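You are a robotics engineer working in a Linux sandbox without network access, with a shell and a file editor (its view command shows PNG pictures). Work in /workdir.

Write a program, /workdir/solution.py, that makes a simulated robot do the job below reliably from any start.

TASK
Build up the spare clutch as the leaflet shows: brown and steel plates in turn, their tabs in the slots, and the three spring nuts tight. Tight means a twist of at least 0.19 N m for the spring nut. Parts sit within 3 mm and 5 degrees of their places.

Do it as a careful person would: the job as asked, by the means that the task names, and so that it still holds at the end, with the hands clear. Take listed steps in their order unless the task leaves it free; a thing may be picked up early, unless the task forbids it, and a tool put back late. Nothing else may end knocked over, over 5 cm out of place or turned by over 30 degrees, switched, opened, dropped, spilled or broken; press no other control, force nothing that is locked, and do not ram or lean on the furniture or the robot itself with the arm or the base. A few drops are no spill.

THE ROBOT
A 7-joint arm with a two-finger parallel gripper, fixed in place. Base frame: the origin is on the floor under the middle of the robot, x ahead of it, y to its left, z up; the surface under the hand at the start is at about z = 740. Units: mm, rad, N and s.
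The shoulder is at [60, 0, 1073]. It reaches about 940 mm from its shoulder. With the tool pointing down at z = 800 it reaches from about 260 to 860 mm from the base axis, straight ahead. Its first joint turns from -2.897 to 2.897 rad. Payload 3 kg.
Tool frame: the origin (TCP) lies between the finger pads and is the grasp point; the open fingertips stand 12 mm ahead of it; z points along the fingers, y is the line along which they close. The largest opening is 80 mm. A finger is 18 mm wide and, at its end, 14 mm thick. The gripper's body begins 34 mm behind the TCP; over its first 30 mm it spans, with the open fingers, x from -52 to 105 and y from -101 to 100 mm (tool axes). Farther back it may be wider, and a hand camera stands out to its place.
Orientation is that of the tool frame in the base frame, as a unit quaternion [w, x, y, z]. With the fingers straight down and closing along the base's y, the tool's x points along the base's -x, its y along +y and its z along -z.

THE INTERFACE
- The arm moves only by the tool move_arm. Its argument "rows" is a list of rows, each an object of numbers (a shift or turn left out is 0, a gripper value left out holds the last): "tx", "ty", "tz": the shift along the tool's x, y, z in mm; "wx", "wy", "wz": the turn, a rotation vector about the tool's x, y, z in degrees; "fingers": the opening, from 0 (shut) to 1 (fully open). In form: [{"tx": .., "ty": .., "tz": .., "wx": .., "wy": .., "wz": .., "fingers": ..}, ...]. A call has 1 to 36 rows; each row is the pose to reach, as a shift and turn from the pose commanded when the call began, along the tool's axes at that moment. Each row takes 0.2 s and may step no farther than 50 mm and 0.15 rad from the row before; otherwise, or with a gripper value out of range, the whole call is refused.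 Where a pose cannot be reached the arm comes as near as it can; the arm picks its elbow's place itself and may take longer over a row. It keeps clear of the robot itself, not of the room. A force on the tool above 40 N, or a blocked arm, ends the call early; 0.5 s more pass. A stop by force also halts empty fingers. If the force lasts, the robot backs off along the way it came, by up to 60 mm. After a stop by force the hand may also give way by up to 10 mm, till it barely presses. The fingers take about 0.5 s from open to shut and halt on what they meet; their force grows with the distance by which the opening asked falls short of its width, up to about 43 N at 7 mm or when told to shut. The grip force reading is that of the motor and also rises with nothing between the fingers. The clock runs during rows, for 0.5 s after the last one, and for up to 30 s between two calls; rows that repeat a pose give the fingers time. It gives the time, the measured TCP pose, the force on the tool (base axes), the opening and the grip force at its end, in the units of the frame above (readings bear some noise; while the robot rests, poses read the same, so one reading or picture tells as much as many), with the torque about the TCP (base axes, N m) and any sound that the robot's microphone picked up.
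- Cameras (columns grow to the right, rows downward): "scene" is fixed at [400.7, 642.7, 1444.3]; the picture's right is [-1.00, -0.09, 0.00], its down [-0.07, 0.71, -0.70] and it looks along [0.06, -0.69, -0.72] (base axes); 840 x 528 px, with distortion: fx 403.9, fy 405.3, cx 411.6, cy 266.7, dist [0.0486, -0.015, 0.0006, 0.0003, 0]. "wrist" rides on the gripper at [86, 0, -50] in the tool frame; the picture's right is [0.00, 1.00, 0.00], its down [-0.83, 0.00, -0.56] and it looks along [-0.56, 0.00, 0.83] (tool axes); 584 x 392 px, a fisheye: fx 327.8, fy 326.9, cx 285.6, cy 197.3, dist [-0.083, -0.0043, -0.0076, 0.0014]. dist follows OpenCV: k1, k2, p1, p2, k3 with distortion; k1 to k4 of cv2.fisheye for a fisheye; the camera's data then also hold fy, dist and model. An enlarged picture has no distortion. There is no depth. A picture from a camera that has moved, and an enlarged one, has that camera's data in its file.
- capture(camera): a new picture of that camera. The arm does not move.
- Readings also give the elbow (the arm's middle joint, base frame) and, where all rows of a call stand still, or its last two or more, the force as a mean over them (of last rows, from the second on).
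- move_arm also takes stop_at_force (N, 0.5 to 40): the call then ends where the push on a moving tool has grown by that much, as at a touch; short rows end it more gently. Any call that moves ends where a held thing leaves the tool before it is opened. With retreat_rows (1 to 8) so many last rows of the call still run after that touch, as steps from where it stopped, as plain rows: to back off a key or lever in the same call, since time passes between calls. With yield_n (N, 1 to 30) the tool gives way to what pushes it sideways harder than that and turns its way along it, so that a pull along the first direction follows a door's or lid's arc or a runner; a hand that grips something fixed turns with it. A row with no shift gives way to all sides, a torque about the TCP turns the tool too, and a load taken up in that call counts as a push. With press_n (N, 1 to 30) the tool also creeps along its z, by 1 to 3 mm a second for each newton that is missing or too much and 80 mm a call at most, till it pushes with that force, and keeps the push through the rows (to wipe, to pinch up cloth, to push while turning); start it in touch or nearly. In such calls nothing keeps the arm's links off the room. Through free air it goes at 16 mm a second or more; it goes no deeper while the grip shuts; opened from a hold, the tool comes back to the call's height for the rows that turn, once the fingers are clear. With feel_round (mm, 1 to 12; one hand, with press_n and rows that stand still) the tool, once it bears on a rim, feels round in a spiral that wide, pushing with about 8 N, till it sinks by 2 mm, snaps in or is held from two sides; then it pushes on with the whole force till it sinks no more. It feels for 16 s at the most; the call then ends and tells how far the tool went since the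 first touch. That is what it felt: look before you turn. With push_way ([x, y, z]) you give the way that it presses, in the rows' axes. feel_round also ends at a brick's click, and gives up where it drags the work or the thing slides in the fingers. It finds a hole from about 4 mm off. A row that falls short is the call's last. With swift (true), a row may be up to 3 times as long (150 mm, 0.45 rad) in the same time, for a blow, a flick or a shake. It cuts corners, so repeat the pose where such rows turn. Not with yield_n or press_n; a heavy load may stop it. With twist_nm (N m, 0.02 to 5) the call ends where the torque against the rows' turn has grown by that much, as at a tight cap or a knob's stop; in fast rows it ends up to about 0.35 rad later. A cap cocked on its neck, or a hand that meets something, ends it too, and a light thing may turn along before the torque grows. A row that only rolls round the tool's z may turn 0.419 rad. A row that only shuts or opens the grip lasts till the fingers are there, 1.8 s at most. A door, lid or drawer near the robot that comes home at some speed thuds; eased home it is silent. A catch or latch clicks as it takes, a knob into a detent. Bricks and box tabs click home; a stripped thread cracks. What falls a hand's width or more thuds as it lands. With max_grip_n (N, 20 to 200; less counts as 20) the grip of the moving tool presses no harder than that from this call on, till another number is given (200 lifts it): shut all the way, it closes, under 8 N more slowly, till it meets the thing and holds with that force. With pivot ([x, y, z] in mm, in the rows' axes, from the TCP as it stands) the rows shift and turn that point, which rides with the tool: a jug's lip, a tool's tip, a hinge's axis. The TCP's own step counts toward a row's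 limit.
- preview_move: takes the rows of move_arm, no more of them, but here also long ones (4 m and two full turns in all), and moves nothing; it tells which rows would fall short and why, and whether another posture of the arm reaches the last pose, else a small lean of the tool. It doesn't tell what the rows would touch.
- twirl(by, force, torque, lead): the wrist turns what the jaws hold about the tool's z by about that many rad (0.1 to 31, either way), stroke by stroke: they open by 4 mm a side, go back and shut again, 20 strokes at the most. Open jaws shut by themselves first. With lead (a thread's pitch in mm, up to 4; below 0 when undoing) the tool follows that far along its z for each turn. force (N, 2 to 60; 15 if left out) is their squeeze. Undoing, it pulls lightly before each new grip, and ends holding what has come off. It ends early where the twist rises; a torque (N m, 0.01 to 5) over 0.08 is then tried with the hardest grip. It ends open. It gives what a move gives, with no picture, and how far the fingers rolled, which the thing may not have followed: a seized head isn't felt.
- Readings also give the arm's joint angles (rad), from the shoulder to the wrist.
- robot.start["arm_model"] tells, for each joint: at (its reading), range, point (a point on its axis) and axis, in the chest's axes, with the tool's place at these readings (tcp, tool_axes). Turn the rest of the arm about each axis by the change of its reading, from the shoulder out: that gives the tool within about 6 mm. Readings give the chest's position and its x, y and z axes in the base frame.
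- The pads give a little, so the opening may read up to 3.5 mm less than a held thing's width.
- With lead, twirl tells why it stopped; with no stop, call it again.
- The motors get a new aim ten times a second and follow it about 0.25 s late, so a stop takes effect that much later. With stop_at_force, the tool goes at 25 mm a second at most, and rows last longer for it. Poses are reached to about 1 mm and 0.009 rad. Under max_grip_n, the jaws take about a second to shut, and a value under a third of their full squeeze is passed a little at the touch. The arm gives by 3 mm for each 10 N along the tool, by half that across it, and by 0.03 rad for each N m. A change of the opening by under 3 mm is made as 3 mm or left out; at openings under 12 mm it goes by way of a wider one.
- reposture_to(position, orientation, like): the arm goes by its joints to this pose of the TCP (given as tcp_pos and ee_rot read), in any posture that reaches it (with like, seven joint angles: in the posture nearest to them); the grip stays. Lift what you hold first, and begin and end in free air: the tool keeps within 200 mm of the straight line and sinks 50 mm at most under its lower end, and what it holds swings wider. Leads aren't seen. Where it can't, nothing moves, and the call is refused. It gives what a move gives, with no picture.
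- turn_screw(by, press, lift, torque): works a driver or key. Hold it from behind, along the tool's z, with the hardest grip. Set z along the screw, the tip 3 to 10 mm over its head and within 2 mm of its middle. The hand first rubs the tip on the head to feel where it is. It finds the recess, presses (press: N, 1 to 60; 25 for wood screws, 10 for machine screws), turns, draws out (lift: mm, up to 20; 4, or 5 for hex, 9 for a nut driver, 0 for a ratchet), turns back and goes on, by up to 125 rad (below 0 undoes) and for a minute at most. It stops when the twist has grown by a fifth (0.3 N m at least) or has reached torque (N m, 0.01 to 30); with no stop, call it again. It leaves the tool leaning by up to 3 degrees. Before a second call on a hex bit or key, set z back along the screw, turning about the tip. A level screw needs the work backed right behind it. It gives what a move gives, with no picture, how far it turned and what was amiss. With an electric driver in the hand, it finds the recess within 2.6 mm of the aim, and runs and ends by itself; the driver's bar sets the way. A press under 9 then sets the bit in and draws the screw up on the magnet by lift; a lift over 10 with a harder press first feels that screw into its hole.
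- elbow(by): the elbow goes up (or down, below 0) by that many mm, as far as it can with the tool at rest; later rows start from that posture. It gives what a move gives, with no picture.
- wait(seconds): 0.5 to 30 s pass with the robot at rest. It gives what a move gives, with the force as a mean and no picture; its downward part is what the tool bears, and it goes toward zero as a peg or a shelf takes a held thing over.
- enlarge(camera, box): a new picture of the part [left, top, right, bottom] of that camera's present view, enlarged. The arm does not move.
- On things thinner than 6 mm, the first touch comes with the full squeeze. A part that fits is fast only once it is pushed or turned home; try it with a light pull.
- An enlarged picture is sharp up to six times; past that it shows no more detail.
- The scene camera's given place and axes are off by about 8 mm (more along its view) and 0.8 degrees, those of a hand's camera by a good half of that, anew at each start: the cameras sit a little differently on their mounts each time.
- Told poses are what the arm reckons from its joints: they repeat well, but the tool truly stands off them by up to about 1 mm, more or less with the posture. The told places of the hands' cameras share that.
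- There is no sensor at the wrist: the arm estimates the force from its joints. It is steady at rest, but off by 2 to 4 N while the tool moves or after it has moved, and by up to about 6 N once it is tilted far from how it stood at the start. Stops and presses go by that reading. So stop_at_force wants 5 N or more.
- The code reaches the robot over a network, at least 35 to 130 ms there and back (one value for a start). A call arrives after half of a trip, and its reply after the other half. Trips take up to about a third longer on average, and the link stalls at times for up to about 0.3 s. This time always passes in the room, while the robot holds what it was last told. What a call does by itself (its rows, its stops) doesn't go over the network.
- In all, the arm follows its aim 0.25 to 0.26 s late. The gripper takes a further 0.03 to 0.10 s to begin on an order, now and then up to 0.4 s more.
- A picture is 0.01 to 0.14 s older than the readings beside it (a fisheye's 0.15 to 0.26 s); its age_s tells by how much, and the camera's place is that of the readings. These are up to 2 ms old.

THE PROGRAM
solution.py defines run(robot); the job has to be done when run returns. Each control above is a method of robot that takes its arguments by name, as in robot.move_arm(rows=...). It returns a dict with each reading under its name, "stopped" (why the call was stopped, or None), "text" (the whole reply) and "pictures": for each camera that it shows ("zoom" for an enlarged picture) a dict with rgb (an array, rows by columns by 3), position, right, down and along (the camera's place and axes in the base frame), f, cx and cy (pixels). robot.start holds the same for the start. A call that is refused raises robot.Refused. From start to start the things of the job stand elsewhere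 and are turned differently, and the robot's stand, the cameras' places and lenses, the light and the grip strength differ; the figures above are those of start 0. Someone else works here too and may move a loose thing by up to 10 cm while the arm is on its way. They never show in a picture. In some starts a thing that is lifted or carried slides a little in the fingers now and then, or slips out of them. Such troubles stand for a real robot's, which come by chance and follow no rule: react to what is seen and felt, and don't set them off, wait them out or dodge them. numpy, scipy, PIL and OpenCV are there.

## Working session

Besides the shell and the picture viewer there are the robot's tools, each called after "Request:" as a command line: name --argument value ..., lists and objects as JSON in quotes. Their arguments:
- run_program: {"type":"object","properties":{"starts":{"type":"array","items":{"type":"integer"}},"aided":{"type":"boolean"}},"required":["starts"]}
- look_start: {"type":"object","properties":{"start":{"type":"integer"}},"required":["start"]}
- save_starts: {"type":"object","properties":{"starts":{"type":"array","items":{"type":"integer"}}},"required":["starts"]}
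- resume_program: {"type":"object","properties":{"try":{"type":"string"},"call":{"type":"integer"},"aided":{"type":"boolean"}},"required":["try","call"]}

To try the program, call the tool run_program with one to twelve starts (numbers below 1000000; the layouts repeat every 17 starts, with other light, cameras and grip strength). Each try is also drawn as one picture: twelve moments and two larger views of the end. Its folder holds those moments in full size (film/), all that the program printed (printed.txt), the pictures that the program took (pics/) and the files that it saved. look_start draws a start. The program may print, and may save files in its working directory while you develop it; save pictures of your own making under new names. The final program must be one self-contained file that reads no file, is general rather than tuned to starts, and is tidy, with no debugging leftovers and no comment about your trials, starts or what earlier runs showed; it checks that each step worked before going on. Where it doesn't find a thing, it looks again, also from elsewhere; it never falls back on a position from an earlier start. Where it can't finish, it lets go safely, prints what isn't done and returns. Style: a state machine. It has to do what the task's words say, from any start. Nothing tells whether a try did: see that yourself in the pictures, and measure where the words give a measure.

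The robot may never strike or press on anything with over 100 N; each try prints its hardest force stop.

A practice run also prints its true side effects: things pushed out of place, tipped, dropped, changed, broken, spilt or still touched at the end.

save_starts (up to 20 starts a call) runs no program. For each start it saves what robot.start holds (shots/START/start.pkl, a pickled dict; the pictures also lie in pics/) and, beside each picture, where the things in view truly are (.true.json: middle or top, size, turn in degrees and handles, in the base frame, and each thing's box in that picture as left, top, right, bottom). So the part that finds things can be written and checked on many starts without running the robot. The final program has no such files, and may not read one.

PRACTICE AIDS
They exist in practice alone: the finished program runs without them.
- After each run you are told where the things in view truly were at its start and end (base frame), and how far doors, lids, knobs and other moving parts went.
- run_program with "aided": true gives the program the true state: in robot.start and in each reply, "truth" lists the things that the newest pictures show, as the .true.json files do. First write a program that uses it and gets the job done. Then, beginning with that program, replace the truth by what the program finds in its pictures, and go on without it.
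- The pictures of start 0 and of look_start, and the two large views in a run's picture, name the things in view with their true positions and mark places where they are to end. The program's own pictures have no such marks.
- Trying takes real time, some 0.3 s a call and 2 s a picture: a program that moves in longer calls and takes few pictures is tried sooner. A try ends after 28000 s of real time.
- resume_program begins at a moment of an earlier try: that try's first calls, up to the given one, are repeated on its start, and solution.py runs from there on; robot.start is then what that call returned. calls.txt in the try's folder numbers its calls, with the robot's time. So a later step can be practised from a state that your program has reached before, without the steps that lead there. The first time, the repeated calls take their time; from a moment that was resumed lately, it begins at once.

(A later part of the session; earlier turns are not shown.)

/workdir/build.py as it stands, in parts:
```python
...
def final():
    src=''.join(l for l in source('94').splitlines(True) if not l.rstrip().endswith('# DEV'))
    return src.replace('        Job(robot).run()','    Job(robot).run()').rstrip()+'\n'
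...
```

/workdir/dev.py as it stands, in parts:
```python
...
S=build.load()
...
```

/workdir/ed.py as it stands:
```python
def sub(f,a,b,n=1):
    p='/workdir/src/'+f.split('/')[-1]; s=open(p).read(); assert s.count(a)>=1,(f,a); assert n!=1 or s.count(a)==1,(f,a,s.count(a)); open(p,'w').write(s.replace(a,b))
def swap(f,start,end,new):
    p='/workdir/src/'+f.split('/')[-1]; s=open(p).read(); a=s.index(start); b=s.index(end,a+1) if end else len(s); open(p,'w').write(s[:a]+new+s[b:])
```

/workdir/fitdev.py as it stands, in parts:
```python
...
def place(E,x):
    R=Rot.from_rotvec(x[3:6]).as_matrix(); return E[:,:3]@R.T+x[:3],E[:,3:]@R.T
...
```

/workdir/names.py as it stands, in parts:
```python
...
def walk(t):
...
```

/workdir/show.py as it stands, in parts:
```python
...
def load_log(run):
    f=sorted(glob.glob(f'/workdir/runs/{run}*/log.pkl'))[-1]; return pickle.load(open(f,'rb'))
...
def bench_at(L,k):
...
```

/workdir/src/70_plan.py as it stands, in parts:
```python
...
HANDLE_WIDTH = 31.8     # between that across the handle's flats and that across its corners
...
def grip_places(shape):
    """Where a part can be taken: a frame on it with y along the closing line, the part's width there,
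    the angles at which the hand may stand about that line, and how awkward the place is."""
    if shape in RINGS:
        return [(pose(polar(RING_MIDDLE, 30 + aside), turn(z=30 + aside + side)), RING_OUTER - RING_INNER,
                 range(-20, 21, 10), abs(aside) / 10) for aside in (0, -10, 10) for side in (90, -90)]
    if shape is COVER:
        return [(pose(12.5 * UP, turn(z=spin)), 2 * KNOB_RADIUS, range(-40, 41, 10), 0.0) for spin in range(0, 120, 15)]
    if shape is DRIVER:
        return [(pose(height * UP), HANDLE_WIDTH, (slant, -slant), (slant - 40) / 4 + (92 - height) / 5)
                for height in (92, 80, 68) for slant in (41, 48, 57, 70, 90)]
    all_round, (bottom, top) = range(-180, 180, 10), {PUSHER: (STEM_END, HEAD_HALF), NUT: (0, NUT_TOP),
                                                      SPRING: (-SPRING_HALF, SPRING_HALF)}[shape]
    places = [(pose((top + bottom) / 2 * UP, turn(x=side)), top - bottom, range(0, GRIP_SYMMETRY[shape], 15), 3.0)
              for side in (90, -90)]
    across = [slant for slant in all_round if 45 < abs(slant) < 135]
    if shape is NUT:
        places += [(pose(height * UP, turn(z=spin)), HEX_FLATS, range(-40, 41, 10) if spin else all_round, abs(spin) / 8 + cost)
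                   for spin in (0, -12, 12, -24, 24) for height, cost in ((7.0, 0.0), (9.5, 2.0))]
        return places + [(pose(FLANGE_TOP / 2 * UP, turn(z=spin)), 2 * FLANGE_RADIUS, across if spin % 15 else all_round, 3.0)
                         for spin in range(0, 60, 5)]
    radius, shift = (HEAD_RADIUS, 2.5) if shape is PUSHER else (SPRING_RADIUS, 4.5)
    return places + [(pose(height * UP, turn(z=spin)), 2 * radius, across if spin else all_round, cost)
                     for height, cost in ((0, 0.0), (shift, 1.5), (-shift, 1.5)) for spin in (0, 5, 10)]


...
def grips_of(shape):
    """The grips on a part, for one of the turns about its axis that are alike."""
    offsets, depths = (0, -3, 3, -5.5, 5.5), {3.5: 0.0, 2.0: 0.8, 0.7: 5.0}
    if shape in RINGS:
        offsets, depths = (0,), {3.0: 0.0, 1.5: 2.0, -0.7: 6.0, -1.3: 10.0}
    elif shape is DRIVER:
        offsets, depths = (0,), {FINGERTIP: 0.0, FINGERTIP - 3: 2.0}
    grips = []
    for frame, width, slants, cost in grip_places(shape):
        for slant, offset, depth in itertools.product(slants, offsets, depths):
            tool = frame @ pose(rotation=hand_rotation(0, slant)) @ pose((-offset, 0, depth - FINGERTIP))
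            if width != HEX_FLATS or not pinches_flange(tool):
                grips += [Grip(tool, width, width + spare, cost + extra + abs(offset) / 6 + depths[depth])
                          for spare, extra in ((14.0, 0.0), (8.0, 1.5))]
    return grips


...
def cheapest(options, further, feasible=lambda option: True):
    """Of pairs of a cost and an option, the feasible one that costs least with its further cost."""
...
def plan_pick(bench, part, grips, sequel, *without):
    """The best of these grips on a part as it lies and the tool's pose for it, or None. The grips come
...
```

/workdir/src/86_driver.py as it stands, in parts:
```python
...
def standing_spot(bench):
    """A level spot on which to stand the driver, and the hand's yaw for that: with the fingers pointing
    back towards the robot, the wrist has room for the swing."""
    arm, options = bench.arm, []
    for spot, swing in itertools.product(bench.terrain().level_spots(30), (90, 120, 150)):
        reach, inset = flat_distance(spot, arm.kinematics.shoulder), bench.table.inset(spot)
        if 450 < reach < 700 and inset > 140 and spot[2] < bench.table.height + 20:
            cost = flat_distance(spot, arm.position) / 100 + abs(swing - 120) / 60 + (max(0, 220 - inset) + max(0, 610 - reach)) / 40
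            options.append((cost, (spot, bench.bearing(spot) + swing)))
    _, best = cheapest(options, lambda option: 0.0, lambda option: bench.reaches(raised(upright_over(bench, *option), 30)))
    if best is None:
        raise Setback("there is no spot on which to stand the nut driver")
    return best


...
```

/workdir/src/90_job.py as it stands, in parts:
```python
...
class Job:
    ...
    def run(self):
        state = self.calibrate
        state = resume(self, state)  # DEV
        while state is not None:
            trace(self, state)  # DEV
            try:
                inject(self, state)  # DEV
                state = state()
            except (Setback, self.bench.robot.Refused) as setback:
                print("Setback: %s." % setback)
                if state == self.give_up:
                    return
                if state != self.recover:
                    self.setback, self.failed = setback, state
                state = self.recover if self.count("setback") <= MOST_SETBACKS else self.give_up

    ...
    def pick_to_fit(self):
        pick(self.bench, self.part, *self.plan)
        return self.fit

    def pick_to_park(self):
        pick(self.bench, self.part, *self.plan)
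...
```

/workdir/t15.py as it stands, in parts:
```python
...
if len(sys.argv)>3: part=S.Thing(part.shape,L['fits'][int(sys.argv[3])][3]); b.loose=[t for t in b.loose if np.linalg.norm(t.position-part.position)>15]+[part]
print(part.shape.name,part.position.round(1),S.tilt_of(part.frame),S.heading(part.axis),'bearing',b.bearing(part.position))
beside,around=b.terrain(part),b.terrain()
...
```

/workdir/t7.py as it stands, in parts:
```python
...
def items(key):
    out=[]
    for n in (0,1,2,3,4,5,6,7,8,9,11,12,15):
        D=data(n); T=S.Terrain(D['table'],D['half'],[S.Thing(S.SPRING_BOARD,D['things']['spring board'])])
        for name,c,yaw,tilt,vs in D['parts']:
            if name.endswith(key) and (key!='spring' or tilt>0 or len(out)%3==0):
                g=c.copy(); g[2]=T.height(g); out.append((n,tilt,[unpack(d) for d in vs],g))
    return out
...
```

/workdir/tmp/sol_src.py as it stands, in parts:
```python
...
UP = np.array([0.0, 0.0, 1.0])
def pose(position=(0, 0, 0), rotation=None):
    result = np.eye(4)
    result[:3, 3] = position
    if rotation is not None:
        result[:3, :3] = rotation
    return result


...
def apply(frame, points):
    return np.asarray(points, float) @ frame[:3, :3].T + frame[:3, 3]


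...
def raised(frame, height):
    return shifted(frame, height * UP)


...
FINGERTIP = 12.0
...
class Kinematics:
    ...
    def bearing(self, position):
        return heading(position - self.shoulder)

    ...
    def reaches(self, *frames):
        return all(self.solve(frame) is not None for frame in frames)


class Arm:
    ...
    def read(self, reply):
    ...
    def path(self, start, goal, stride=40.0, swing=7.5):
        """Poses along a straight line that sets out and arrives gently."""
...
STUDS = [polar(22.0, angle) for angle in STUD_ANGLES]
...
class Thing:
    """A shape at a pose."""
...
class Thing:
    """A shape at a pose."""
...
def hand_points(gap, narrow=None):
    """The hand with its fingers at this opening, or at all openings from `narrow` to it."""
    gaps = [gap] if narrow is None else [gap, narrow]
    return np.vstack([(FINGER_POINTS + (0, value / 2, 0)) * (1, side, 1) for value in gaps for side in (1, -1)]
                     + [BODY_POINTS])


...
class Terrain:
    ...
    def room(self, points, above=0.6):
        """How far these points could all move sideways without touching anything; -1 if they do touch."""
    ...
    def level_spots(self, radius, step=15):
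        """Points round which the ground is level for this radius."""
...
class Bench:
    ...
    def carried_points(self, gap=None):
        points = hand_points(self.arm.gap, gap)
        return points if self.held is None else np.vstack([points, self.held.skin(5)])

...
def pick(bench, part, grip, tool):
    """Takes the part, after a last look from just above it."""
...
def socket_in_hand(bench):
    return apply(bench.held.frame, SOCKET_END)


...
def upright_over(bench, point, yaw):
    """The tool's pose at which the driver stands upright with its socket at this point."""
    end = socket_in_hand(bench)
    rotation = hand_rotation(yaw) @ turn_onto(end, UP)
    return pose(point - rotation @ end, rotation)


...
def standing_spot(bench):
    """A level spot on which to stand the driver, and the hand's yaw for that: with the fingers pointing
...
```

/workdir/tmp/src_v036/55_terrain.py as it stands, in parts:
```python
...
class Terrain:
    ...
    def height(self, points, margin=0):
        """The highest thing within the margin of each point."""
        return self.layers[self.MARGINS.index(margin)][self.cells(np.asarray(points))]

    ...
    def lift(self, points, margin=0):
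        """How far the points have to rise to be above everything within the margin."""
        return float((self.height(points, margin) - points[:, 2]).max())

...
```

View /workdir/tmp/m.png

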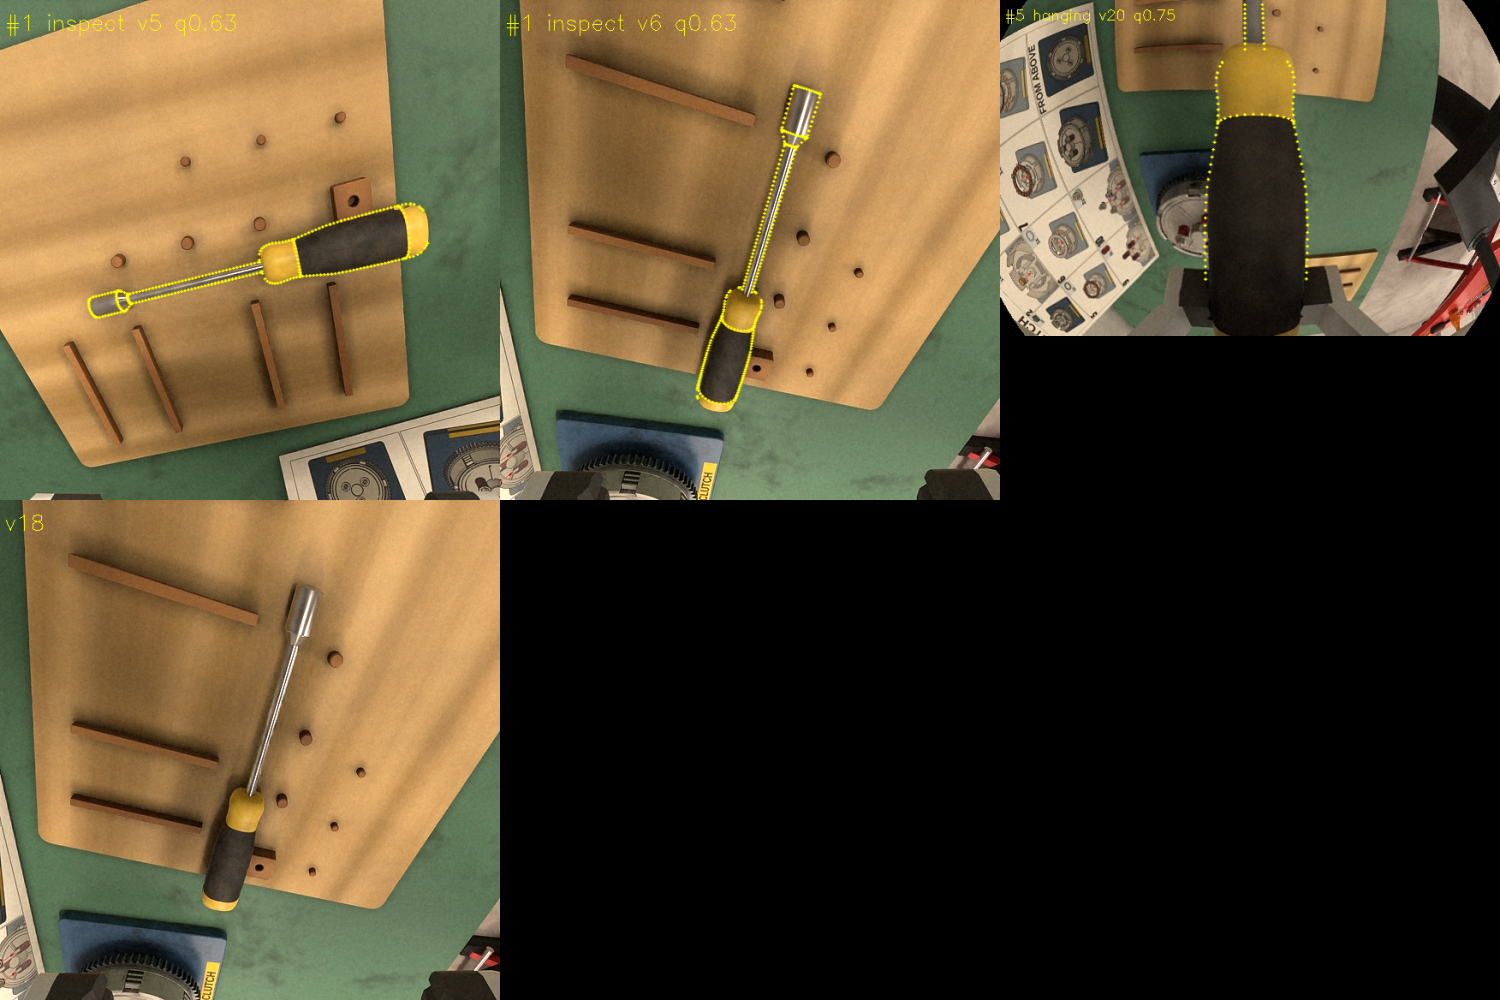

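```bash
cd /workdir; cat > t28.py <<'E'
from show import *
import itertools
L=load_log('043_start35'); b,part=bench_at(L,21); b.held=S.Thing(S.DRIVER,L['states'][21]['held'][1])
print(b.arm.pose.round(2), S.socket_in_hand(b))
spot,yaw=S.standing_spot(b); print(spot,yaw,b.bearing(spot)); goal=S.raised(S.upright_over(b,spot,yaw),30)
terrain,points=b.terrain(),b.carried_points()
for f in b.arm.path(b.arm.pose,goal,30.): 
    c=S.apply(f,points); i=np.argmax(terrain.height(c,16)-c[:,2]); print(f[:3,3].round(),round(terrain.lift(c,16)),c[i].round(),points[i].round())
print(b.table.frame.round(2),b.table.half,b.leaflet.frame.round(2))
E
python3 t28.py; cat src/55_terrain.py
```

```text
[[  0.66  -0.76   0.   558.5 ]
 [ -0.76  -0.66  -0.   327.9 ]
 [  0.     0.    -1.   993.7 ]
 [  0.     0.     0.     1.  ]] [163.34   0.04 129.68]
[669.16 231.38 748.35] 140.7854067065136 20.785406706513605
[565. 323. 993.] -103 [666. 208. 851.] [159.  -1. 135.]
[577. 312. 993.] -88 [669. 209. 836.] [159.  -1. 135.]
[589. 301. 992.] -73 [679. 206. 829.] [166.  -4. 126.]
[602. 290. 991.] -60 [681. 208. 817.] [167.  -4. 125.]
[614. 280. 990.] -52 [671. 217. 800.] [159.  -1. 135.]
[626. 269. 990.] -43 [671. 221. 792.] [159.  -1. 135.]
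[638. 258. 989.] -37 [669. 224. 785.] [159.   0. 135.]
[651. 247. 988.] -33 [667. 228. 781.] [159.   0. 135.]
[663. 237. 987.] 1894 [ 881.   51. 1106.] [ 100.    5. -294.]
[669. 231. 987.] 1916 [ 885.   48. 1084.] [ 100.    5. -282.]
[[  0.7   -0.71   0.   498.4 ]
 [  0.71   0.7    0.   495.68]
 [  0.     0.     1.   739.73]
 [  0.     0.     0.     1.  ]] [337.28 592.39] [[  0.72  -0.69  -0.   624.94]
 [  0.69   0.72   0.   503.86]
 [ -0.    -0.     1.   739.85]
 [  0.     0.     0.     1.  ]]
# ----------------------------------------------------------------------------------------------
# Keeping the hand clear
# ----------------------------------------------------------------------------------------------

def box_points(low, high, spacing):
    """Points on the faces of a box."""
    axes = [np.linspace(a, b, math.ceil((b - a) / spacing) + 1) for a, b in zip(low, high)]
    points = np.stack(np.meshgrid(*axes), axis=-1).reshape(-1, 3)
    return points[((points == low) | (points == high)).any(axis=1)]


def finger_points():
    """One finger, with y counted from its pad."""
    points = np.vstack([box_points((-9, 0, -6), (9, 14.2, FINGERTIP), 2.0), box_points((-9, 0, -34), (9, 14.2, -6), 3.5)])
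    flare = np.clip(-6.0 - points[:, 2], 0.0, 19.0) / 19.0
    return points * np.c_[1 + flare / 6, 1 + flare * 0.85, np.ones(len(points))]


def body_points():
    """The hand's body, its fittings, the camera and the wrist, all with some mm to spare."""
    camera = box_points((-18, -20, -33), (18, 20, 3), 5.0) @ turn(y=-34).T + (85, 0, -56)
    wrist = [arc(radius, z, count)[:, :3] for radius, count, levels in ((50, 40, range(-100, -165, -8)),
                                                                        (100, 60, range(-150, -300, -12)))
             for z in levels]
    return np.vstack([box_points((-23, -104, -45), (23, 104, -31), 4.0), box_points((-32, -104, -105), (32, 104, -45), 7.0),
                      box_points((-56, -20, -83), (-28, 20, -40), 4.0), box_points((28, -16, -96), (85, 16, -66), 6.0),
                      camera] + wrist)


FINGER_POINTS, BODY_POINTS = finger_points(), body_points()


@functools.lru_cache(maxsize=32)
def hand_points(gap, narrow=None):
    """The hand with its fingers at this opening, or at all openings from `narrow` to it."""
    gaps = [gap] if narrow is None else [gap, narrow]
    return np.vstack([(FINGER_POINTS + (0, value / 2, 0)) * (1, side, 1) for value in gaps for side in (1, -1)]
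                     + [BODY_POINTS])


HAND_CORNERS = hand_points(0.0)[spatial.ConvexHull(hand_points(0.0)).vertices]


class Terrain:
    """The height of everything over the table, in cells of a millimetre, with walls at its back and
    sides. Whatever is above it can rise straight up."""

    MARGINS = (0, 1, 2, 4, 8, 16)
    WALL_HEIGHT = 3000.0

    def __init__(self, table, things):
        self.frame = table.frame @ pose((-table.half[0] - 60, -table.half[1], 0))
        heights = np.full((int(2 * table.half[0]) + 60, int(2 * table.half[1])), table.height, np.float32)
        self.layers = [heights]
        for thing in things:
            points = thing.skin()
            np.maximum.at(heights, self.cells(points), points[:, 2].astype(np.float32))
        for step in np.diff(self.MARGINS):
            self.layers.append(cv2.dilate(self.layers[-1], disc(step)))
        for layer in self.layers:
            layer[-8:] = layer[:, :8] = layer[:, -8:] = self.WALL_HEIGHT

    def cells(self, points):
        local = np.rint((points - self.frame[:3, 3]) @ self.frame[:3, :2]).astype(int)
        return tuple(np.moveaxis(np.clip(local, 0, np.array(self.layers[0].shape) - 1), -1, 0))

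    def height(self, points, margin=0):
        """The highest thing within the margin of each point."""
        return self.layers[self.MARGINS.index(margin)][self.cells(np.asarray(points))]

    def buries(self, points):
        return points[..., 2] < self.height(points) - 0.8

    def lift(self, points, margin=0):
        """How far the points have to rise to be above everything within the margin."""
        return float((self.height(points, margin) - points[:, 2]).max())

    def room(self, points, above=0.6):
        """How far these points could all move sideways without touching anything; -1 if they do touch."""
        cells, room = self.cells(points), -1
        for margin, layer in zip(self.MARGINS, self.layers):
            if (points[:, 2] < layer[cells] + above).any():
                break
            room = margin
        return room

    def in_sight(self, eye, points):
        """The share of the points that nothing hides from the eye."""
        rays = points[:, None] + unit(eye - points)[:, None] * np.arange(2.0, 130.0, 2.0)[:, None]
        return 1.0 - self.buries(rays).any(axis=1).mean()

    def level_spots(self, radius, step=15):
        """Points round which the ground is level for this radius."""
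        kernel = disc(math.ceil(radius / step))
        heights = self.layers[self.MARGINS.index(8)][::step, ::step]
        rows, columns = np.nonzero(cv2.dilate(heights, kernel) - cv2.erode(heights, kernel) < 1.5)
        points = apply(self.frame, np.c_[step * rows, step * columns, np.zeros(len(rows))])
        return np.c_[points[:, :2], self.height(points)]


@functools.lru_cache(maxsize=4)
def terrain_of(table, *things):
    return Terrain(table, things)
```

```bash
cd /workdir; sed -n 1,44p src/70_plan.py; cat > tmp/e1.py <<'E'
from ed import *
f='86_driver.py'
sub(f,'''    arm, options = bench.arm, []
    for spot, swing in itertools.product(bench.terrain().level_spots(30), (90, 120, 150)):''','''    arm, terrain, options = bench.arm, bench.terrain(), []
    for spot, swing in itertools.product(terrain.level_spots(30), (90, 120, 150)):''')
sub(f,'''    _, best = cheapest(options, lambda option: 0.0, lambda option: bench.reaches(raised(upright_over(bench, *option), 30)))
''','''
    def feasible(option):
        tool = raised(upright_over(bench, *option), 30)
        return terrain.room(apply(tool, hand_points(arm.gap))) >= 16 and bench.reaches(tool)

    _, best = cheapest(options, lambda option: 0.0, feasible)
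''')
f='70_plan.py'
sub(f,'''        return [(pose(height * UP), HANDLE_WIDTH, (slant, -slant), (slant - 40) / 4 + (92 - height) / 5)
                for height in (92, 80, 68) for slant in (41, 48, 57, 70, 90)]''','''        return [(pose((HANDLE_GRIP - down) * UP), HANDLE_WIDTH, (slant, -slant), (slant - 40) / 4 + min(abs(down), 9))
                for down in (0, -9, 12, 24, 32) for slant in (41, 48, 57, 70, 90)]''')
sub(f,"{FINGERTIP: 0.0, FINGERTIP - 3: 2.0}","{FINGERTIP: 0.0, FINGERTIP - 3: 2.0, 4.0: 12.0}")
sub('90_job.py','''        pick(self.bench, self.part, *self.plan)
        if self.home is None:
            self.home = self.part.frame
        return self.right_driver if self.tight < len(STUDS) else self.lay_driver''','''        """Takes the driver for use or, if it cannot be gripped well where it lies, to lay it in its place."""
        grip, tool = self.plan
        pick(self.bench, self.part, grip, tool)
        if self.home is None:
            self.home = self.part.frame
        usable = grip.slant < 60 and math.dist(grip.tool[:3, 3], HANDLE_GRIP * UP) < 5
        return self.right_driver if usable and self.tight < len(STUDS) else self.lay_driver''')
E
python3 -c "exec(open('tmp/e1.py').read())"; grep -n "HANDLE_WIDTH" src/*.py
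```

```text
# ----------------------------------------------------------------------------------------------
# Choosing how to take a part and how to put it down
# ----------------------------------------------------------------------------------------------

RING_MIDDLE = (RING_INNER + RING_OUTER) / 2
STACK = 12.2
SPRING_FOOT = STACK + COVER_THICKNESS
THREAD_START, NUT_SEAT = 40.0, SPRING_FOOT + 2 * SPRING_HALF

# The leaflet's steps: each part and its seat in the basket's frame.
STEPS = ([Thing(PUSHER, pose((BOSS_TOP + HEAD_HALF) * UP))]
         + [Thing(shape, pose(height * UP)) for shape, height in
            ((BROWN, -0.3), (STEEL, 2.5), (BROWN, 4.3), (STEEL, 7.3), (BROWN, 9.2), (COVER, STACK))]
         + [Thing(SPRING, pose(stud + (SPRING_FOOT + SPRING_HALF) * UP)) for stud in STUDS]
         + [Thing(NUT, pose(stud + THREAD_START * UP)) for stud in STUDS])

RINGS = (BROWN, STEEL)
GRIP_SYMMETRY = {BROWN: 60, STEEL: 60, COVER: 120, PUSHER: 15, SPRING: 15, NUT: 60, DRIVER: 4}
SEAT_SYMMETRY = {**GRIP_SYMMETRY, NUT: 15}
# The tilts at which a part comes to rest, and from how far off it falls into each.
RESTING_TILTS = {BROWN: {0: 27}, STEEL: {0: 27}, COVER: {0: 27}, PUSHER: {46: 27, 90: 27, 180: 27},
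                 SPRING: {0: 27, 90: 27}, NUT: {0: 48, 105: 27, 180: 27}}
ROOM_COST = {-1: math.inf, 0: 6.0, 1: 3.0, 2: 1.2, 4: 0.3, 8: 0.0, 16: 0.0}
HANDLE_WIDTH = 31.8     # between that across the handle's flats and that across its corners
RELEASE = 8.0           # by how much the fingers open to let go
NUDGE = 32              # how far a part that cannot be gripped is pushed


class Grip:
    """A way to take a part: the tool's pose in the part's frame, the part's width between the pads, the
    opening with which to come, and how awkward all that is."""

    def __init__(self, tool, width, opening, cost):
        self.tool, self.width, self.opening, self.cost = tool, width, opening, cost
        self.slant = angle_between(tool[:3, 2], -UP)


def pinches_flange(tool):
    """Whether pads at this pose in the nut's frame would close on its flange rather than its flats."""
    chord = np.outer(np.linspace(-7, 7, 15), np.cross(tool[:3, 1], UP))
    x, _, z = apply(inverse(tool), np.vstack([chord, chord + FLANGE_TOP * UP])).T
    return bool(((abs(x) < 10.2) & (z < FINGERTIP + 1.2)).any())


src/70_plan.py:24:HANDLE_WIDTH = 31.8     # between that across the handle's flats and that across its corners
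src/70_plan.py:54:        return [(pose((HANDLE_GRIP - down) * UP), HANDLE_WIDTH, (slant, -slant), (slant - 40) / 4 + min(abs(down), 9))
```

```bash
cd /workdir; cat > tmp/e1.py <<'E'
from ed import *
sub('70_plan.py',"RELEASE = 8.0 ","HANDLE_GRIP = 92.0      # where along the nut driver it is held for use\nRELEASE = 8.0 ")
sub('90_job.py','''            except (Setback, self.bench.robot.Refused) as setback:
''','''            except (Setback, self.bench.robot.Refused, ValueError, cv2.error) as setback:
                if not isinstance(setback, (Setback, self.bench.robot.Refused)): import traceback; print('CRASH', traceback.format_exc())  # DEV
''')
E
python3 -c "exec(open('tmp/e1.py').read())"; grep -n "BOSS_RADIUS\|THREAD_START\|\.axis\b\|def axis" src/*.py; python3 mk.py; python3 t15.py 043_start35 6 2>&1 | cut -c1-400; python3 - <<'E'
import os; os.chdir('/workdir')
import sys; sys.path.insert(0,'/workdir')
from show import *
import time
L=load_log('043_start35')
for k in (6,12,18,24):
    b,part=bench_at(L,k); t=time.time(); p=S.plan_pick(b,part,[(0.0,g) for g in S.grips_of(S.DRIVER)],lambda g:0.0)
    print(k,p and (p[0].tool[:3,3].round(1),p[0].slant,p[0].cost),time.time()-t)
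b,part=bench_at(L,21); print(S.standing_spot(b))
E
```

```text
src/30_shapes.py:151:BOSS_TOP, BOSS_RADIUS = 6.0, 10.6
src/30_shapes.py:187:     repeated([line(polar(BOSS_RADIUS, 0, z), polar(BOSS_RADIUS, 60, z), 5) for z in (0, BOSS_TOP)], 6),
src/30_shapes.py:343:    def axis(self):
src/30_shapes.py:382:    def axis(self):
src/70_plan.py:8:THREAD_START, NUT_SEAT = 40.0, SPRING_FOOT + 2 * SPRING_HALF
src/70_plan.py:15:         + [Thing(NUT, pose(stud + THREAD_START * UP)) for stud in STUDS])
2723 lines
nut driver [618.3 253.  761.5] 87.63174306395028 128.7889473765073 bearing 24.363578237980864
Traceback (most recent call last):
  File "/workdir/t15.py", line 14, in <module>
    lay=S.plan_laying(S.inverse(g.tool),part.shape)[0]<math.inf
        ~~~~~~~~~~~~~^^^^^^^^^^^^^^^^^^^^^^^^^^^^^^
  File "/workdir/tmp/sol_src.py", line 1728, in plan_laying
    for rest, span in RESTING_TILTS[shape].items()
                      ~~~~~~~~~~~~~^^^^^^^
KeyError: <sol.Turned object at 0x7f9b9fd58440>
6 (array([ -2.2,   0. , 103. ]), 48.00000000000001, 13.0) 1.0862278938293457
12 (array([-5.9,  0. , 97.4]), 48.00000000000001, 14.0) 0.3979673385620117
18 (array([-2.5,  0. , 93.6]), 57.00000000000001, 7.75) 0.43898487091064453
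24 (array([ 0.,  0., 92.]), 41.0, 0.25) 0.2694108486175537
(array([477.85, 336.74, 739.73]), 158.8547528766028)
```

```bash
cd /workdir; sed -n 330,400p src/30_shapes.py; cat summ.py
```

```text
class Thing:
    """A shape at a pose."""

    def __init__(self, shape, frame):
        self.shape, self.frame = shape, frame

    @property
    def position(self):
        return self.frame[:3, 3]

    @property
    def axis(self):
        return self.frame[:3, 2]

    def skin(self, every=1):
        return apply(self.frame, self.shape.skin[::every])


def within(things):
    """A test for points that lie within any of these things."""
    def test(points):
        inside = np.zeros(points.shape[:-1], bool)
        for thing in things:
            local = apply(inverse(thing.frame), points)
            near = ((local > thing.shape.bounds[0]) & (local < thing.shape.bounds[1])).all(axis=-1)
            inside[near] |= thing.shape.inside(local[near])
        return inside
    return test


def fingers_shape(gap):
    """The edges that the hand's camera sees of the fingertips, in the tool's frame."""
    edges = np.vstack([line((8.5, 2, 10), (8.5, 12, 10), 12), line((9, 9.25, -5), (9, 9.25, 8.5), 16),
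                       line((9, 1.5, -5.48), (9, 7.5, -5.48), 8), line((-8.3, 1.5, -5.6), (-8.3, 7, -5.6), 8),
                       line((-7, 8.1, -5.6), (8, 8.1, -5.6), 12), line((9, 14.2, -5), (9, 14.1, 8.5), 16)])
    edges[:, 1] += gap / 2
    return Shape("fingers", [edges, edges * (1, -1, 1, 1, -1, 1)])


class Thing:
    """A shape at a pose."""

    def __init__(self, shape, frame):
        self.shape, self.frame = shape, frame

    @property
    def position(self):
        return self.frame[:3, 3]

    @property
    def axis(self):
        return self.frame[:3, 2]

    def skin(self, every=1):
        return apply(self.frame, self.shape.skin[::every])


def within(things):
    """A test for points that lie within any of these things."""
    def test(points):
        inside = np.zeros(points.shape[:-1], bool)
        for thing in things:
            local = apply(inverse(thing.frame), points)
            near = ((local > thing.shape.bounds[0]) & (local < thing.shape.bounds[1])).all(axis=-1)
            inside[near] |= thing.shape.inside(local[near])
        return inside
    return test
import sys,glob,re
for d in sorted(glob.glob(f'/workdir/runs/{sys.argv[1]}*'),key=lambda d:int(d.split('start')[-1])):
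    L=open(d+'/printed.txt').read().split('\n'); n=int(d.split('start')[-1])
    print('==',d.split('/')[-1],'layout',n%17,'|',[l for l in L if l.strip()][-1][:70])
    st=''; last=None
    for l in L:
        if l.startswith('['): st=l
        hit=l.startswith('Setback') or '!!' in l or 'Error' in l
        if 'moved in hand' in l:
            v=[float(x) for x in re.findall(r'-?\d+\.\d*',l)]
            hit=max(map(abs,v[:3]))>1.6 or max(map(abs,v[3:6]))>4
        if 'seated short' in l: hit=float(l.split()[3])>0.8
        if 'check off' in l: hit=float(l.split()[2])>1.5 or float(l.split()[4])>3.5
        if re.search(r'#\d+ ',l): hit=float(re.search(r' q (\S+)',l).group(1))<0.5
        if hit and l!=last: print('   ',' '.join(st.split()[:6]),'|',l.strip()[:125]); last=l
```

```bash
cd /workdir; python3 - <<'E'
p='src/30_shapes.py'; s=open(p).read()
i=s.rindex('class Thing:'); print(repr(s[i:][-200:]))
s=s[:i]
s=s.replace('''    @property
    def axis(self):
        return self.frame[:3, 2]

''','')
open(p,'w').write(s)
E
tail -12 src/30_shapes.py | cat -A | tail -5; head -4 src/40_vision.py; python3 - <<'E'
import ast,collections,sys
sys.path.insert(0,'/workdir'); import build
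t=ast.parse(build.final()); c=collections.Counter()
for n in t.body:
    if isinstance(n,(ast.FunctionDef,ast.ClassDef)): c[n.name]+=1
    elif isinstance(n,ast.Assign):
        for x in ast.walk(n.targets[0]):
            if isinstance(x,ast.Name): c[x.id]+=1
print([k for k,v in c.items() if v>1])
E
sed -i 's/part\.axis/part.frame[:3,2]/' t15.py; grep -n "\.axis" *.py | grep -v solution | head; python3 mk.py; python3 names.py
```

```text
')\n            near = ((local > thing.shape.bounds[0]) & (local < thing.shape.bounds[1])).all(axis=-1)\n            inside[near] |= thing.shape.inside(local[near])\n        return inside\n    return test\n'
                       line((-7, 8.1, -5.6), (8, 8.1, -5.6), 12), line((9, 14.2, -5), (9, 14.1, 8.5), 16)])$
    edges[:, 1] += gap / 2$
    return Shape("fingers", [edges, edges * (1, -1, 1, 1, -1, 1)])$
$
$
# ----------------------------------------------------------------------------------------------
# Pictures
# ----------------------------------------------------------------------------------------------

[]
t11.py:26:    print(arg,p.position.round(),'r',round(np.hypot(*(p.position[:2]-(60,0)))),'axis-bearing',round(S.wrap(S.heading(p.axis)-b.bearing(p.position))),dict(C),'free',len(ok),'reach',sum(r),'of',len(r),'ground',T.height(p.position),b.terrain(p).height(p.position),b.table.height)
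t13.py:8:    print(arg,p.position,'in board',S.apply(S.inverse(b.spring_board.frame),p.position),'axis',b.spring_board.frame[:3,:3].T@p.axis,'in leaflet',S.apply(S.inverse(b.leaflet.frame),p.position),'table',b.table.height,b.spring_board.position)
2691 lines
unused local directions in search 773
unused local normals in refine 822
unused local camera in misfits 923
unused local basket in misfits 923
unused local wood in find_boards 1007
unused local cells in find_boards 1007
unused local index in find_boards 1007
unused local view in find_boards 1007
unused local frames in find_boards 1007
unused local rough in find_leaflet 1029
unused local height in resting_poses 1065
unused local looks in right_colour 1078
unused local middle in right_colour 1078
unused local face in right_colour 1078
unused local cell in identify 1107
unused local slack in identify 1107
unused local cells in mask 1239
unused local ground in find_in_basket 1275
unused local move in put_basket 1323
unused local terrain in travel 1332
unused local cruise in travel 1332
unused local bottom in grip_places 1592
unused local top in grip_places 1592
unused local across in grip_places 1592
unused local radius in grip_places 1592
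unused local cost in grips_of 1619
unused local drop in plan_laying 1684
unused local board in parking_spots 1732
unused local pad in sight_held 1893
unused local hold in roll_driver 2246
unused local foot in lay_driver 2318
unused local y in widen_search 2437
unused globals: ['BOSS_RADIUS', 'THREAD_START', '_', 'os']
attr? x [933]
attr? vertices [1168]
attr? as_rotvec [33]
attr? query [1797]
attr? __name__ [2678, 2676, 2678]
attr? as_matrix [619, 174, 119]
attr? enlarge [879]
attr? Counter [1518, 1518, 2364]
attr? suppress [2026, 2612]
attr? move_arm [222, 192, 227]
attr? as_quat [231]
attr? reposture_to [233]
attr? capture [871]
attr? format_exc [2386]
unused attrs/methods: []
```

Request:
run_program --starts '[105,106,107,108,109,112,113,114,116,104]'

```text
start 105: the program ran to its end; ended at 1586 s after 725 calls; force stops 0; side effects: none; picture: runs/044_start105/film.png
truly, at the start (base frame, mm): clutch basket middle [501.0, 494.0, 785.0], turned -48.0 degrees; brown friction plate middle [259.0, 534.0, 758.0], turned -45.0 degrees; steel clutch plate middle [156.0, 637.0, 758.0], turned -45.0 degrees; brown friction plate middle [260.0, 740.0, 758.0], turned -45.0 degrees; steel clutch plate middle [363.0, 636.0, 758.0], turned -45.0 degrees; brown friction plate middle [765.0, 281.0, 759.0], turned -45.0 degrees; clutch pusher middle [441.0, 320.0, 747.0], turned 31.0 degrees; pressure plate middle [861.0, 260.0, 760.0], turned 133.0 degrees; red clutch spring middle [651.0, 209.0, 758.0], turned -115.0 degrees; red clutch spring middle [593.0, 369.0, 758.0], turned -166.0 degrees; red clutch spring middle [671.0, 264.0, 758.0], turned 122.0 degrees; spring nut middle [557.0, 301.0, 754.0], turned -137.0 degrees; spring nut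 middle [495.0, 220.0, 749.0], turned 123.0 degrees; spring nut middle [622.0, 440.0, 754.0], turned -17.0 degrees; clutch plate board middle [259.0, 637.0, 748.0], turned -45.0 degrees
truly, at the end (base frame, mm): clutch basket middle [501.0, 494.0, 785.0], turned -48.0 degrees; brown friction plate middle [501.0, 494.0, 785.0], turned -108.0 degrees; brown friction plate middle [501.0, 494.0, 795.0], turned -48.0 degrees; brown friction plate middle [501.0, 494.0, 790.0], turned 72.0 degrees; pressure plate middle [501.0, 494.0, 806.0], turned -169.0 degrees; red clutch spring middle [517.0, 508.0, 809.0], turned -118.0 degrees; red clutch spring middle [506.0, 472.0, 809.0], turned 169.0 degrees; spring nut middle [506.0, 472.0, 823.0], turned -163.0 degrees; spring nut middle [517.0, 509.0, 823.0], turned 75.0 degrees; spring nut middle [480.0, 501.0, 823.0], turned 65.0 degrees; yellow nut driver middle [596.0, 183.0, 764.0], turned -46.0 degrees; clutch spring board middle [660.0, 281.0, 750.0], turned -45.0 degrees
207.  880.5] tilt 1.0 yaw -39.5 
      hangs [  3.7   0.  213.6] swing 1.0 gap 31.3 [ 0.32  0.28  0.03  1.96 -0.01  0.9  -2.09]
[133] tighten step 13 call 617 t 1406 cpu 155
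    #134 socket socket v169 q 0.74 [483.3 501.2 863.6] tilt 0.4 yaw -5.2 
      socket [  5.57   0.53 207.53] gap 31.3
    #135 basket basket v170 q 0.82 [501.3 493.2 783.6] tilt 0.1 yaw 132.0 
      touch [ 0.43 -0.52  0.41]
          5.0 [ 0.5 -1.2  0.8]
      touch [-0.29 -0.09  0.8 ]
          10.0 [-0.9 -0.4  0.8]
      touch [-1.21 -0.12  0.9 ]
      touch [ 0.36 -0.2   0.6 ]
          15.0 [-0.1 -0.6  0.8]
          20.0 [-0.9 -0.8  0.8]
      touch [-0.64  0.19  0.99]
          25.0 [-0.4  0.6  1.2]
          30.0 [-0.7  0.3  1.3]
          35.0 [-0.8  0.2  1.2]
          40.0 [0.1 0.  5.2]
          40.0 [ 0.2 -0.1 10. ]
          40.0 [-0.2  0.1 10. ]
      twists [0.2  0.22 0.22 0.26 0.35 0.47] idle 0.02 gap 31.3
[134] tighten step 13 call 659 t 1469 cpu 156
    #136 socket socket v171 q 0.73 [505.5 470.7 863.8] tilt 0.2 yaw -8.3 
      socket [  6.92   0.82 207.78] gap 31.3
    #137 basket basket v172 q 0.77 [501.5 493.1 783.5] tilt 0.0 yaw 131.9 
      touch [-0.47  0.24  0.88]
          5.0 [-0.2  0.1  0.8]
          10.0 [-0.8  0.1  0.9]
          15.0 [-0.3  0.2  1. ]
          20.0 [-0.4  0.   1.1]
          25.0 [0.2 0.  5.2]
          25.0 [-0.3  0.   9.8]
          25.0 [-0.1  0.3  9.8]
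      twists [0.12 0.2  0.17 0.36 0.36 0.49] idle 0.00 gap 31.3
[135] tighten step 13 call 686 t 1507 cpu 156
    #138 socket socket v173 q 0.71 [518.3 507.4 863.9] tilt 0.2 yaw -7.2 
      socket [  7.3    1.3  207.69] gap 31.3
    #139 basket basket v174 q 0.78 [501.8 492.7 783.8] tilt 0.0 yaw 132.0 
      touch [ 0.29 -0.28  0.92]
          5.0 [ 0.6 -0.7  0.8]
      touch [-0.34 -0.23  1.1 ]
          10.0 [-0.5 -0.1  0.8]
          15.0 [0.1 0.  0.7]
          20.0 [-0.  -0.3  1.1]
          25.0 [ 0.1 -0.1  1.6]
          30.0 [0.1 0.1 8. ]
          30.0 [-0.3  0.1  9.6]
      twists [0.26 0.25 0.2  0.3  0.31 0.44] idle 0.03 gap 31.3
[136] lay_driver step 13 call 716 t 1549 cpu 158
      laid 0 46 short [-0.1  0.3  0.8] [-1.4 -0.9  0.7] False
[137] inspect step 13 call 720 t 1565 cpu 158
    #140 inspect nut driver v176 q 0.57 [595.1 182.8 759.9] tilt 87.7 yaw 41.5 
[138] plan_driver step 13 call 724 t 1577 cpu 164
      driver off 11.9 askew 0.5
[139] finish step 13 call 724 t 1577 cpu 164
The clutch is built and its three nuts are tight; the nut driver is back in its place.

start 106: the program ran to its end; ended at 1648 s after 698 calls; force stops 0; side effects: none; picture: runs/044_start106/film.png
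truly, at the start (base frame, mm): clutch basket middle [505.0, 526.0, 785.0], turned -136.0 degrees; brown friction plate middle [318.0, 600.0, 758.0], turned -42.0 degrees; steel clutch plate middle [210.0, 698.0, 758.0], turned -42.0 degrees; brown friction plate middle [308.0, 806.0, 758.0], turned -42.0 degrees; steel clutch plate middle [416.0, 708.0, 758.0], turned -42.0 degrees; brown friction plate middle [790.0, 262.0, 758.0], turned -53.0 degrees; clutch pusher middle [794.0, 274.0, 756.0], turned -111.0 degrees; pressure plate middle [702.0, 380.0, 767.0], turned -53.0 degrees; red clutch spring middle [749.0, 164.0, 758.0], turned -94.0 degrees; red clutch spring middle [503.0, 306.0, 758.0], turned 165.0 degrees; red clutch spring middle [712.0, 525.0, 749.0], turned -54.0 degrees; spring nut middle [681.0, 191.0, 754.0], turned -58.0 degrees; spring nut middle [581.0, 328.0, 754.0], turned -33.0 degrees; spring nut middle [631.0, 326.0, 754.0], turned -2.0 degrees
truly, at the end (base frame, mm): clutch basket middle [504.0, 527.0, 785.0], turned -136.0 degrees; brown friction plate middle [504.0, 527.0, 795.0], turned -136.0 degrees; pressure plate middle [503.0, 526.0, 806.0], turned -16.0 degrees; spring nut middle [519.0, 511.0, 823.0], turned -27.0 degrees; spring nut middle [510.0, 548.0, 823.0], turned -83.0 degrees; spring nut middle [483.0, 521.0, 823.0], turned -40.0 degrees; yellow nut driver middle [605.0, 188.0, 764.0], turned -53.0 degrees; clutch spring board middle [685.0, 277.0, 750.0], turned -53.0 degrees
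 False
[144] inspect step 13 call 644 t 1492 cpu 175
    #139 inspect nut driver v170 q 0.60 [603.1 187.6 761.5] tilt 87.6 yaw 34.6 
[145] plan_driver step 13 call 648 t 1504 cpu 181
[146] pick_driver step 13 call 648 t 1504 cpu 181
    #140 pregrasp nut driver v171 q 0.74 [603.4 188.2 761.4] tilt 88.2 yaw 34.8 
   grip nut driver gap 32.5 of 31.8 slant 41 tilt 47 short 0.1
[147] right_driver step 13 call 654 t 1521 cpu 181
    #141 hanging nut driver v172 q 0.76 [586.  213.1 924.9] tilt 42.1 yaw -52.4 
      hangs [138.4   0.9 154.2] swing 41.9 gap 32.5 [ 0.64  0.11 -0.15  2.15  0.02  0.88 -1.75]
Setback: there is no spot on which to stand the nut driver.
[148] recover step 13 call 656 t 1525 cpu 183
[149] lay_driver step 13 call 658 t 1530 cpu 183
      laid 0 46 short [-0.4 -0.3 -0.3] [-0.6 -0.5  0.1] False
[150] inspect step 13 call 662 t 1544 cpu 183
    #142 inspect nut driver v174 q 0.59 [602.2 187.  761.7] tilt 87.7 yaw 34.6 
[151] plan_driver step 13 call 666 t 1555 cpu 189
[152] pick_driver step 13 call 666 t 1555 cpu 189
    #143 pregrasp nut driver v175 q 0.74 [602.3 187.5 761.6] tilt 88.2 yaw 34.7 
   grip nut driver gap 32.5 of 31.8 slant 41 tilt 47 short -0.1
[153] right_driver step 13 call 672 t 1574 cpu 190
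    #144 hanging nut driver v176 q 0.77 [585.1 213.1 924.5] tilt 42.0 yaw -52.7 
      hangs [138.9   0.5 154.3] swing 42.0 gap 32.5 [ 0.68  0.11 -0.19  2.14  0.03  0.89 -1.74]
Setback: there is no spot on which to stand the nut driver.
[154] recover step 13 call 674 t 1578 cpu 191
[155] lay_driver step 13 call 676 t 1582 cpu 191
      laid 0 46 short [0.1 0.  0. ] [ 0.1 -1.  -1.5] False
[156] inspect step 13 call 680 t 1596 cpu 191
    #145 inspect nut driver v178 q 0.59 [603.1 187.3 762.5] tilt 87.5 yaw 34.7 
[157] plan_driver step 13 call 684 t 1608 cpu 196
[158] pick_driver step 13 call 684 t 1608 cpu 196
    #146 pregrasp nut driver v179 q 0.73 [603.2 188.4 762.2] tilt 87.9 yaw 34.8 
   grip nut driver gap 32.5 of 31.8 slant 41 tilt 47 short -0.0
[159] right_driver step 13 call 690 t 1625 cpu 196
    #147 hanging nut driver v180 q 0.78 [585.1 213.6 923.8] tilt 41.9 yaw -53.0 
      hangs [137.8   1.3 154.7] swing 41.7 gap 32.5 [ 0.71  0.11 -0.22  2.15  0.03  0.88 -1.74]
Setback: there is no spot on which to stand the nut driver.
[160] give_up step 13 call 692 t 1629 cpu 198
Not done: 0 of 3 nuts are tight; still to be fitted: nothing. The nut driver may be out of place.
      laid 0 46 short [-0.2 -0.  -0.5] [-0.8 -1.1  1.1] False

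start 107: the program ran to its end; ended at 1628 s after 766 calls; force stops 0; side effects: none; picture: runs/044_start107/film.png
truly, at the start (base frame, mm): clutch basket middle [407.0, 476.0, 785.0], turned -34.0 degrees; brown friction plate middle [188.0, 564.0, 758.0], turned -45.0 degrees; steel clutch plate middle [85.0, 667.0, 758.0], turned -45.0 degrees; brown friction plate middle [188.0, 770.0, 758.0], turned -45.0 degrees; steel clutch plate middle [292.0, 667.0, 758.0], turned -45.0 degrees; brown friction plate middle [695.0, 281.0, 758.0], turned -45.0 degrees; clutch pusher middle [672.0, 437.0, 748.0], turned 126.0 degrees; pressure plate middle [558.0, 323.0, 768.0], turned -99.0 degrees; red clutch spring middle [422.0, 305.0, 758.0], turned -35.0 degrees; red clutch spring middle [752.0, 217.0, 749.0], turned 163.0 degrees; red clutch spring middle [631.0, 216.0, 758.0], turned 74.0 degrees; spring nut middle [373.0, 284.0, 749.0], turned -173.0 degrees; spring nut middle [408.0, 257.0, 754.0], turned 78.0 degrees; spring nut middle [552.0, 220.0, 754.0], turned 126.0 degrees; clutch plate board middle [188.0, 667.0, 748.0], turned -45.0 degrees
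truly, at the end (base frame, mm): clutch basket middle [407.0, 475.0, 785.0], turned -34.0 degrees; brown friction plate middle [407.0, 476.0, 785.0], turned -94.0 degrees; brown friction plate middle [407.0, 476.0, 795.0], turned -154.0 degrees; brown friction plate middle [407.0, 475.0, 790.0], turned -94.0 degrees; pressure plate middle [407.0, 475.0, 806.0], turned -34.0 degrees; red clutch spring middle [419.0, 493.0, 809.0], turned -87.0 degrees; red clutch spring middle [417.0, 455.0, 809.0], turned -176.0 degrees; spring nut middle [385.0, 477.0, 823.0], turned -86.0 degrees; spring nut middle [417.0, 456.0, 823.0], turned 80.0 degrees; spring nut middle [419.0, 494.0, 823.0], turned 178.0 degrees; yellow nut driver middle [525.0, 181.0, 764.0], turned -45.0 degrees; clutch spring board middle [589.0, 281.0, 750.0], turned -45.0 degrees
er v179 q 0.70 [575.1 200.9 881.1] tilt 3.4 yaw -38.5 
      hangs [ 10.9  -1.8 208.2] swing 3.0 gap 31.3 [ 0.39  0.12 -0.01  2.19  0.    0.82 -2.09]
[144] tighten step 13 call 662 t 1460 cpu 163
    #136 socket socket v180 q 0.76 [384.9 476.3 863. ] tilt 0.2 yaw 0.8 
      socket [ 10.74  -1.2  205.2 ] gap 31.3
    #137 basket basket v181 q 0.82 [406.5 475.5 783.9] tilt 0.1 yaw 146.7 
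      touch [ 0.37 -0.39  0.53]
          5.0 [ 0.4 -0.6  0.8]
          10.0 [ 0.3 -0.8  0.8]
          15.0 [ 0.5 -0.5  0.8]
          20.0 [-0.3 -0.1  5.7]
          20.0 [-0.2 -0.4  8.6]
          20.0 [ 0.  -0.4  9.6]
      twists [0.35 0.21 0.21 0.4  0.27 0.46] idle 0.09 gap 31.3
[145] tighten step 13 call 688 t 1497 cpu 164
    #138 socket socket v182 q 0.78 [416.6 456.1 864.2] tilt 0.1 yaw -3.1 
      socket [ 10.62  -1.19 205.48] gap 31.3
    #139 basket basket v183 q 0.80 [406.2 475.8 783.9] tilt 0.0 yaw 146.7 
      touch [1.07 0.02 0.48]
      touch [ 0.47 -0.12  0.69]
          5.0 [ 0.7 -1.1  0.8]
      touch [-0.3   0.21  1.1 ]
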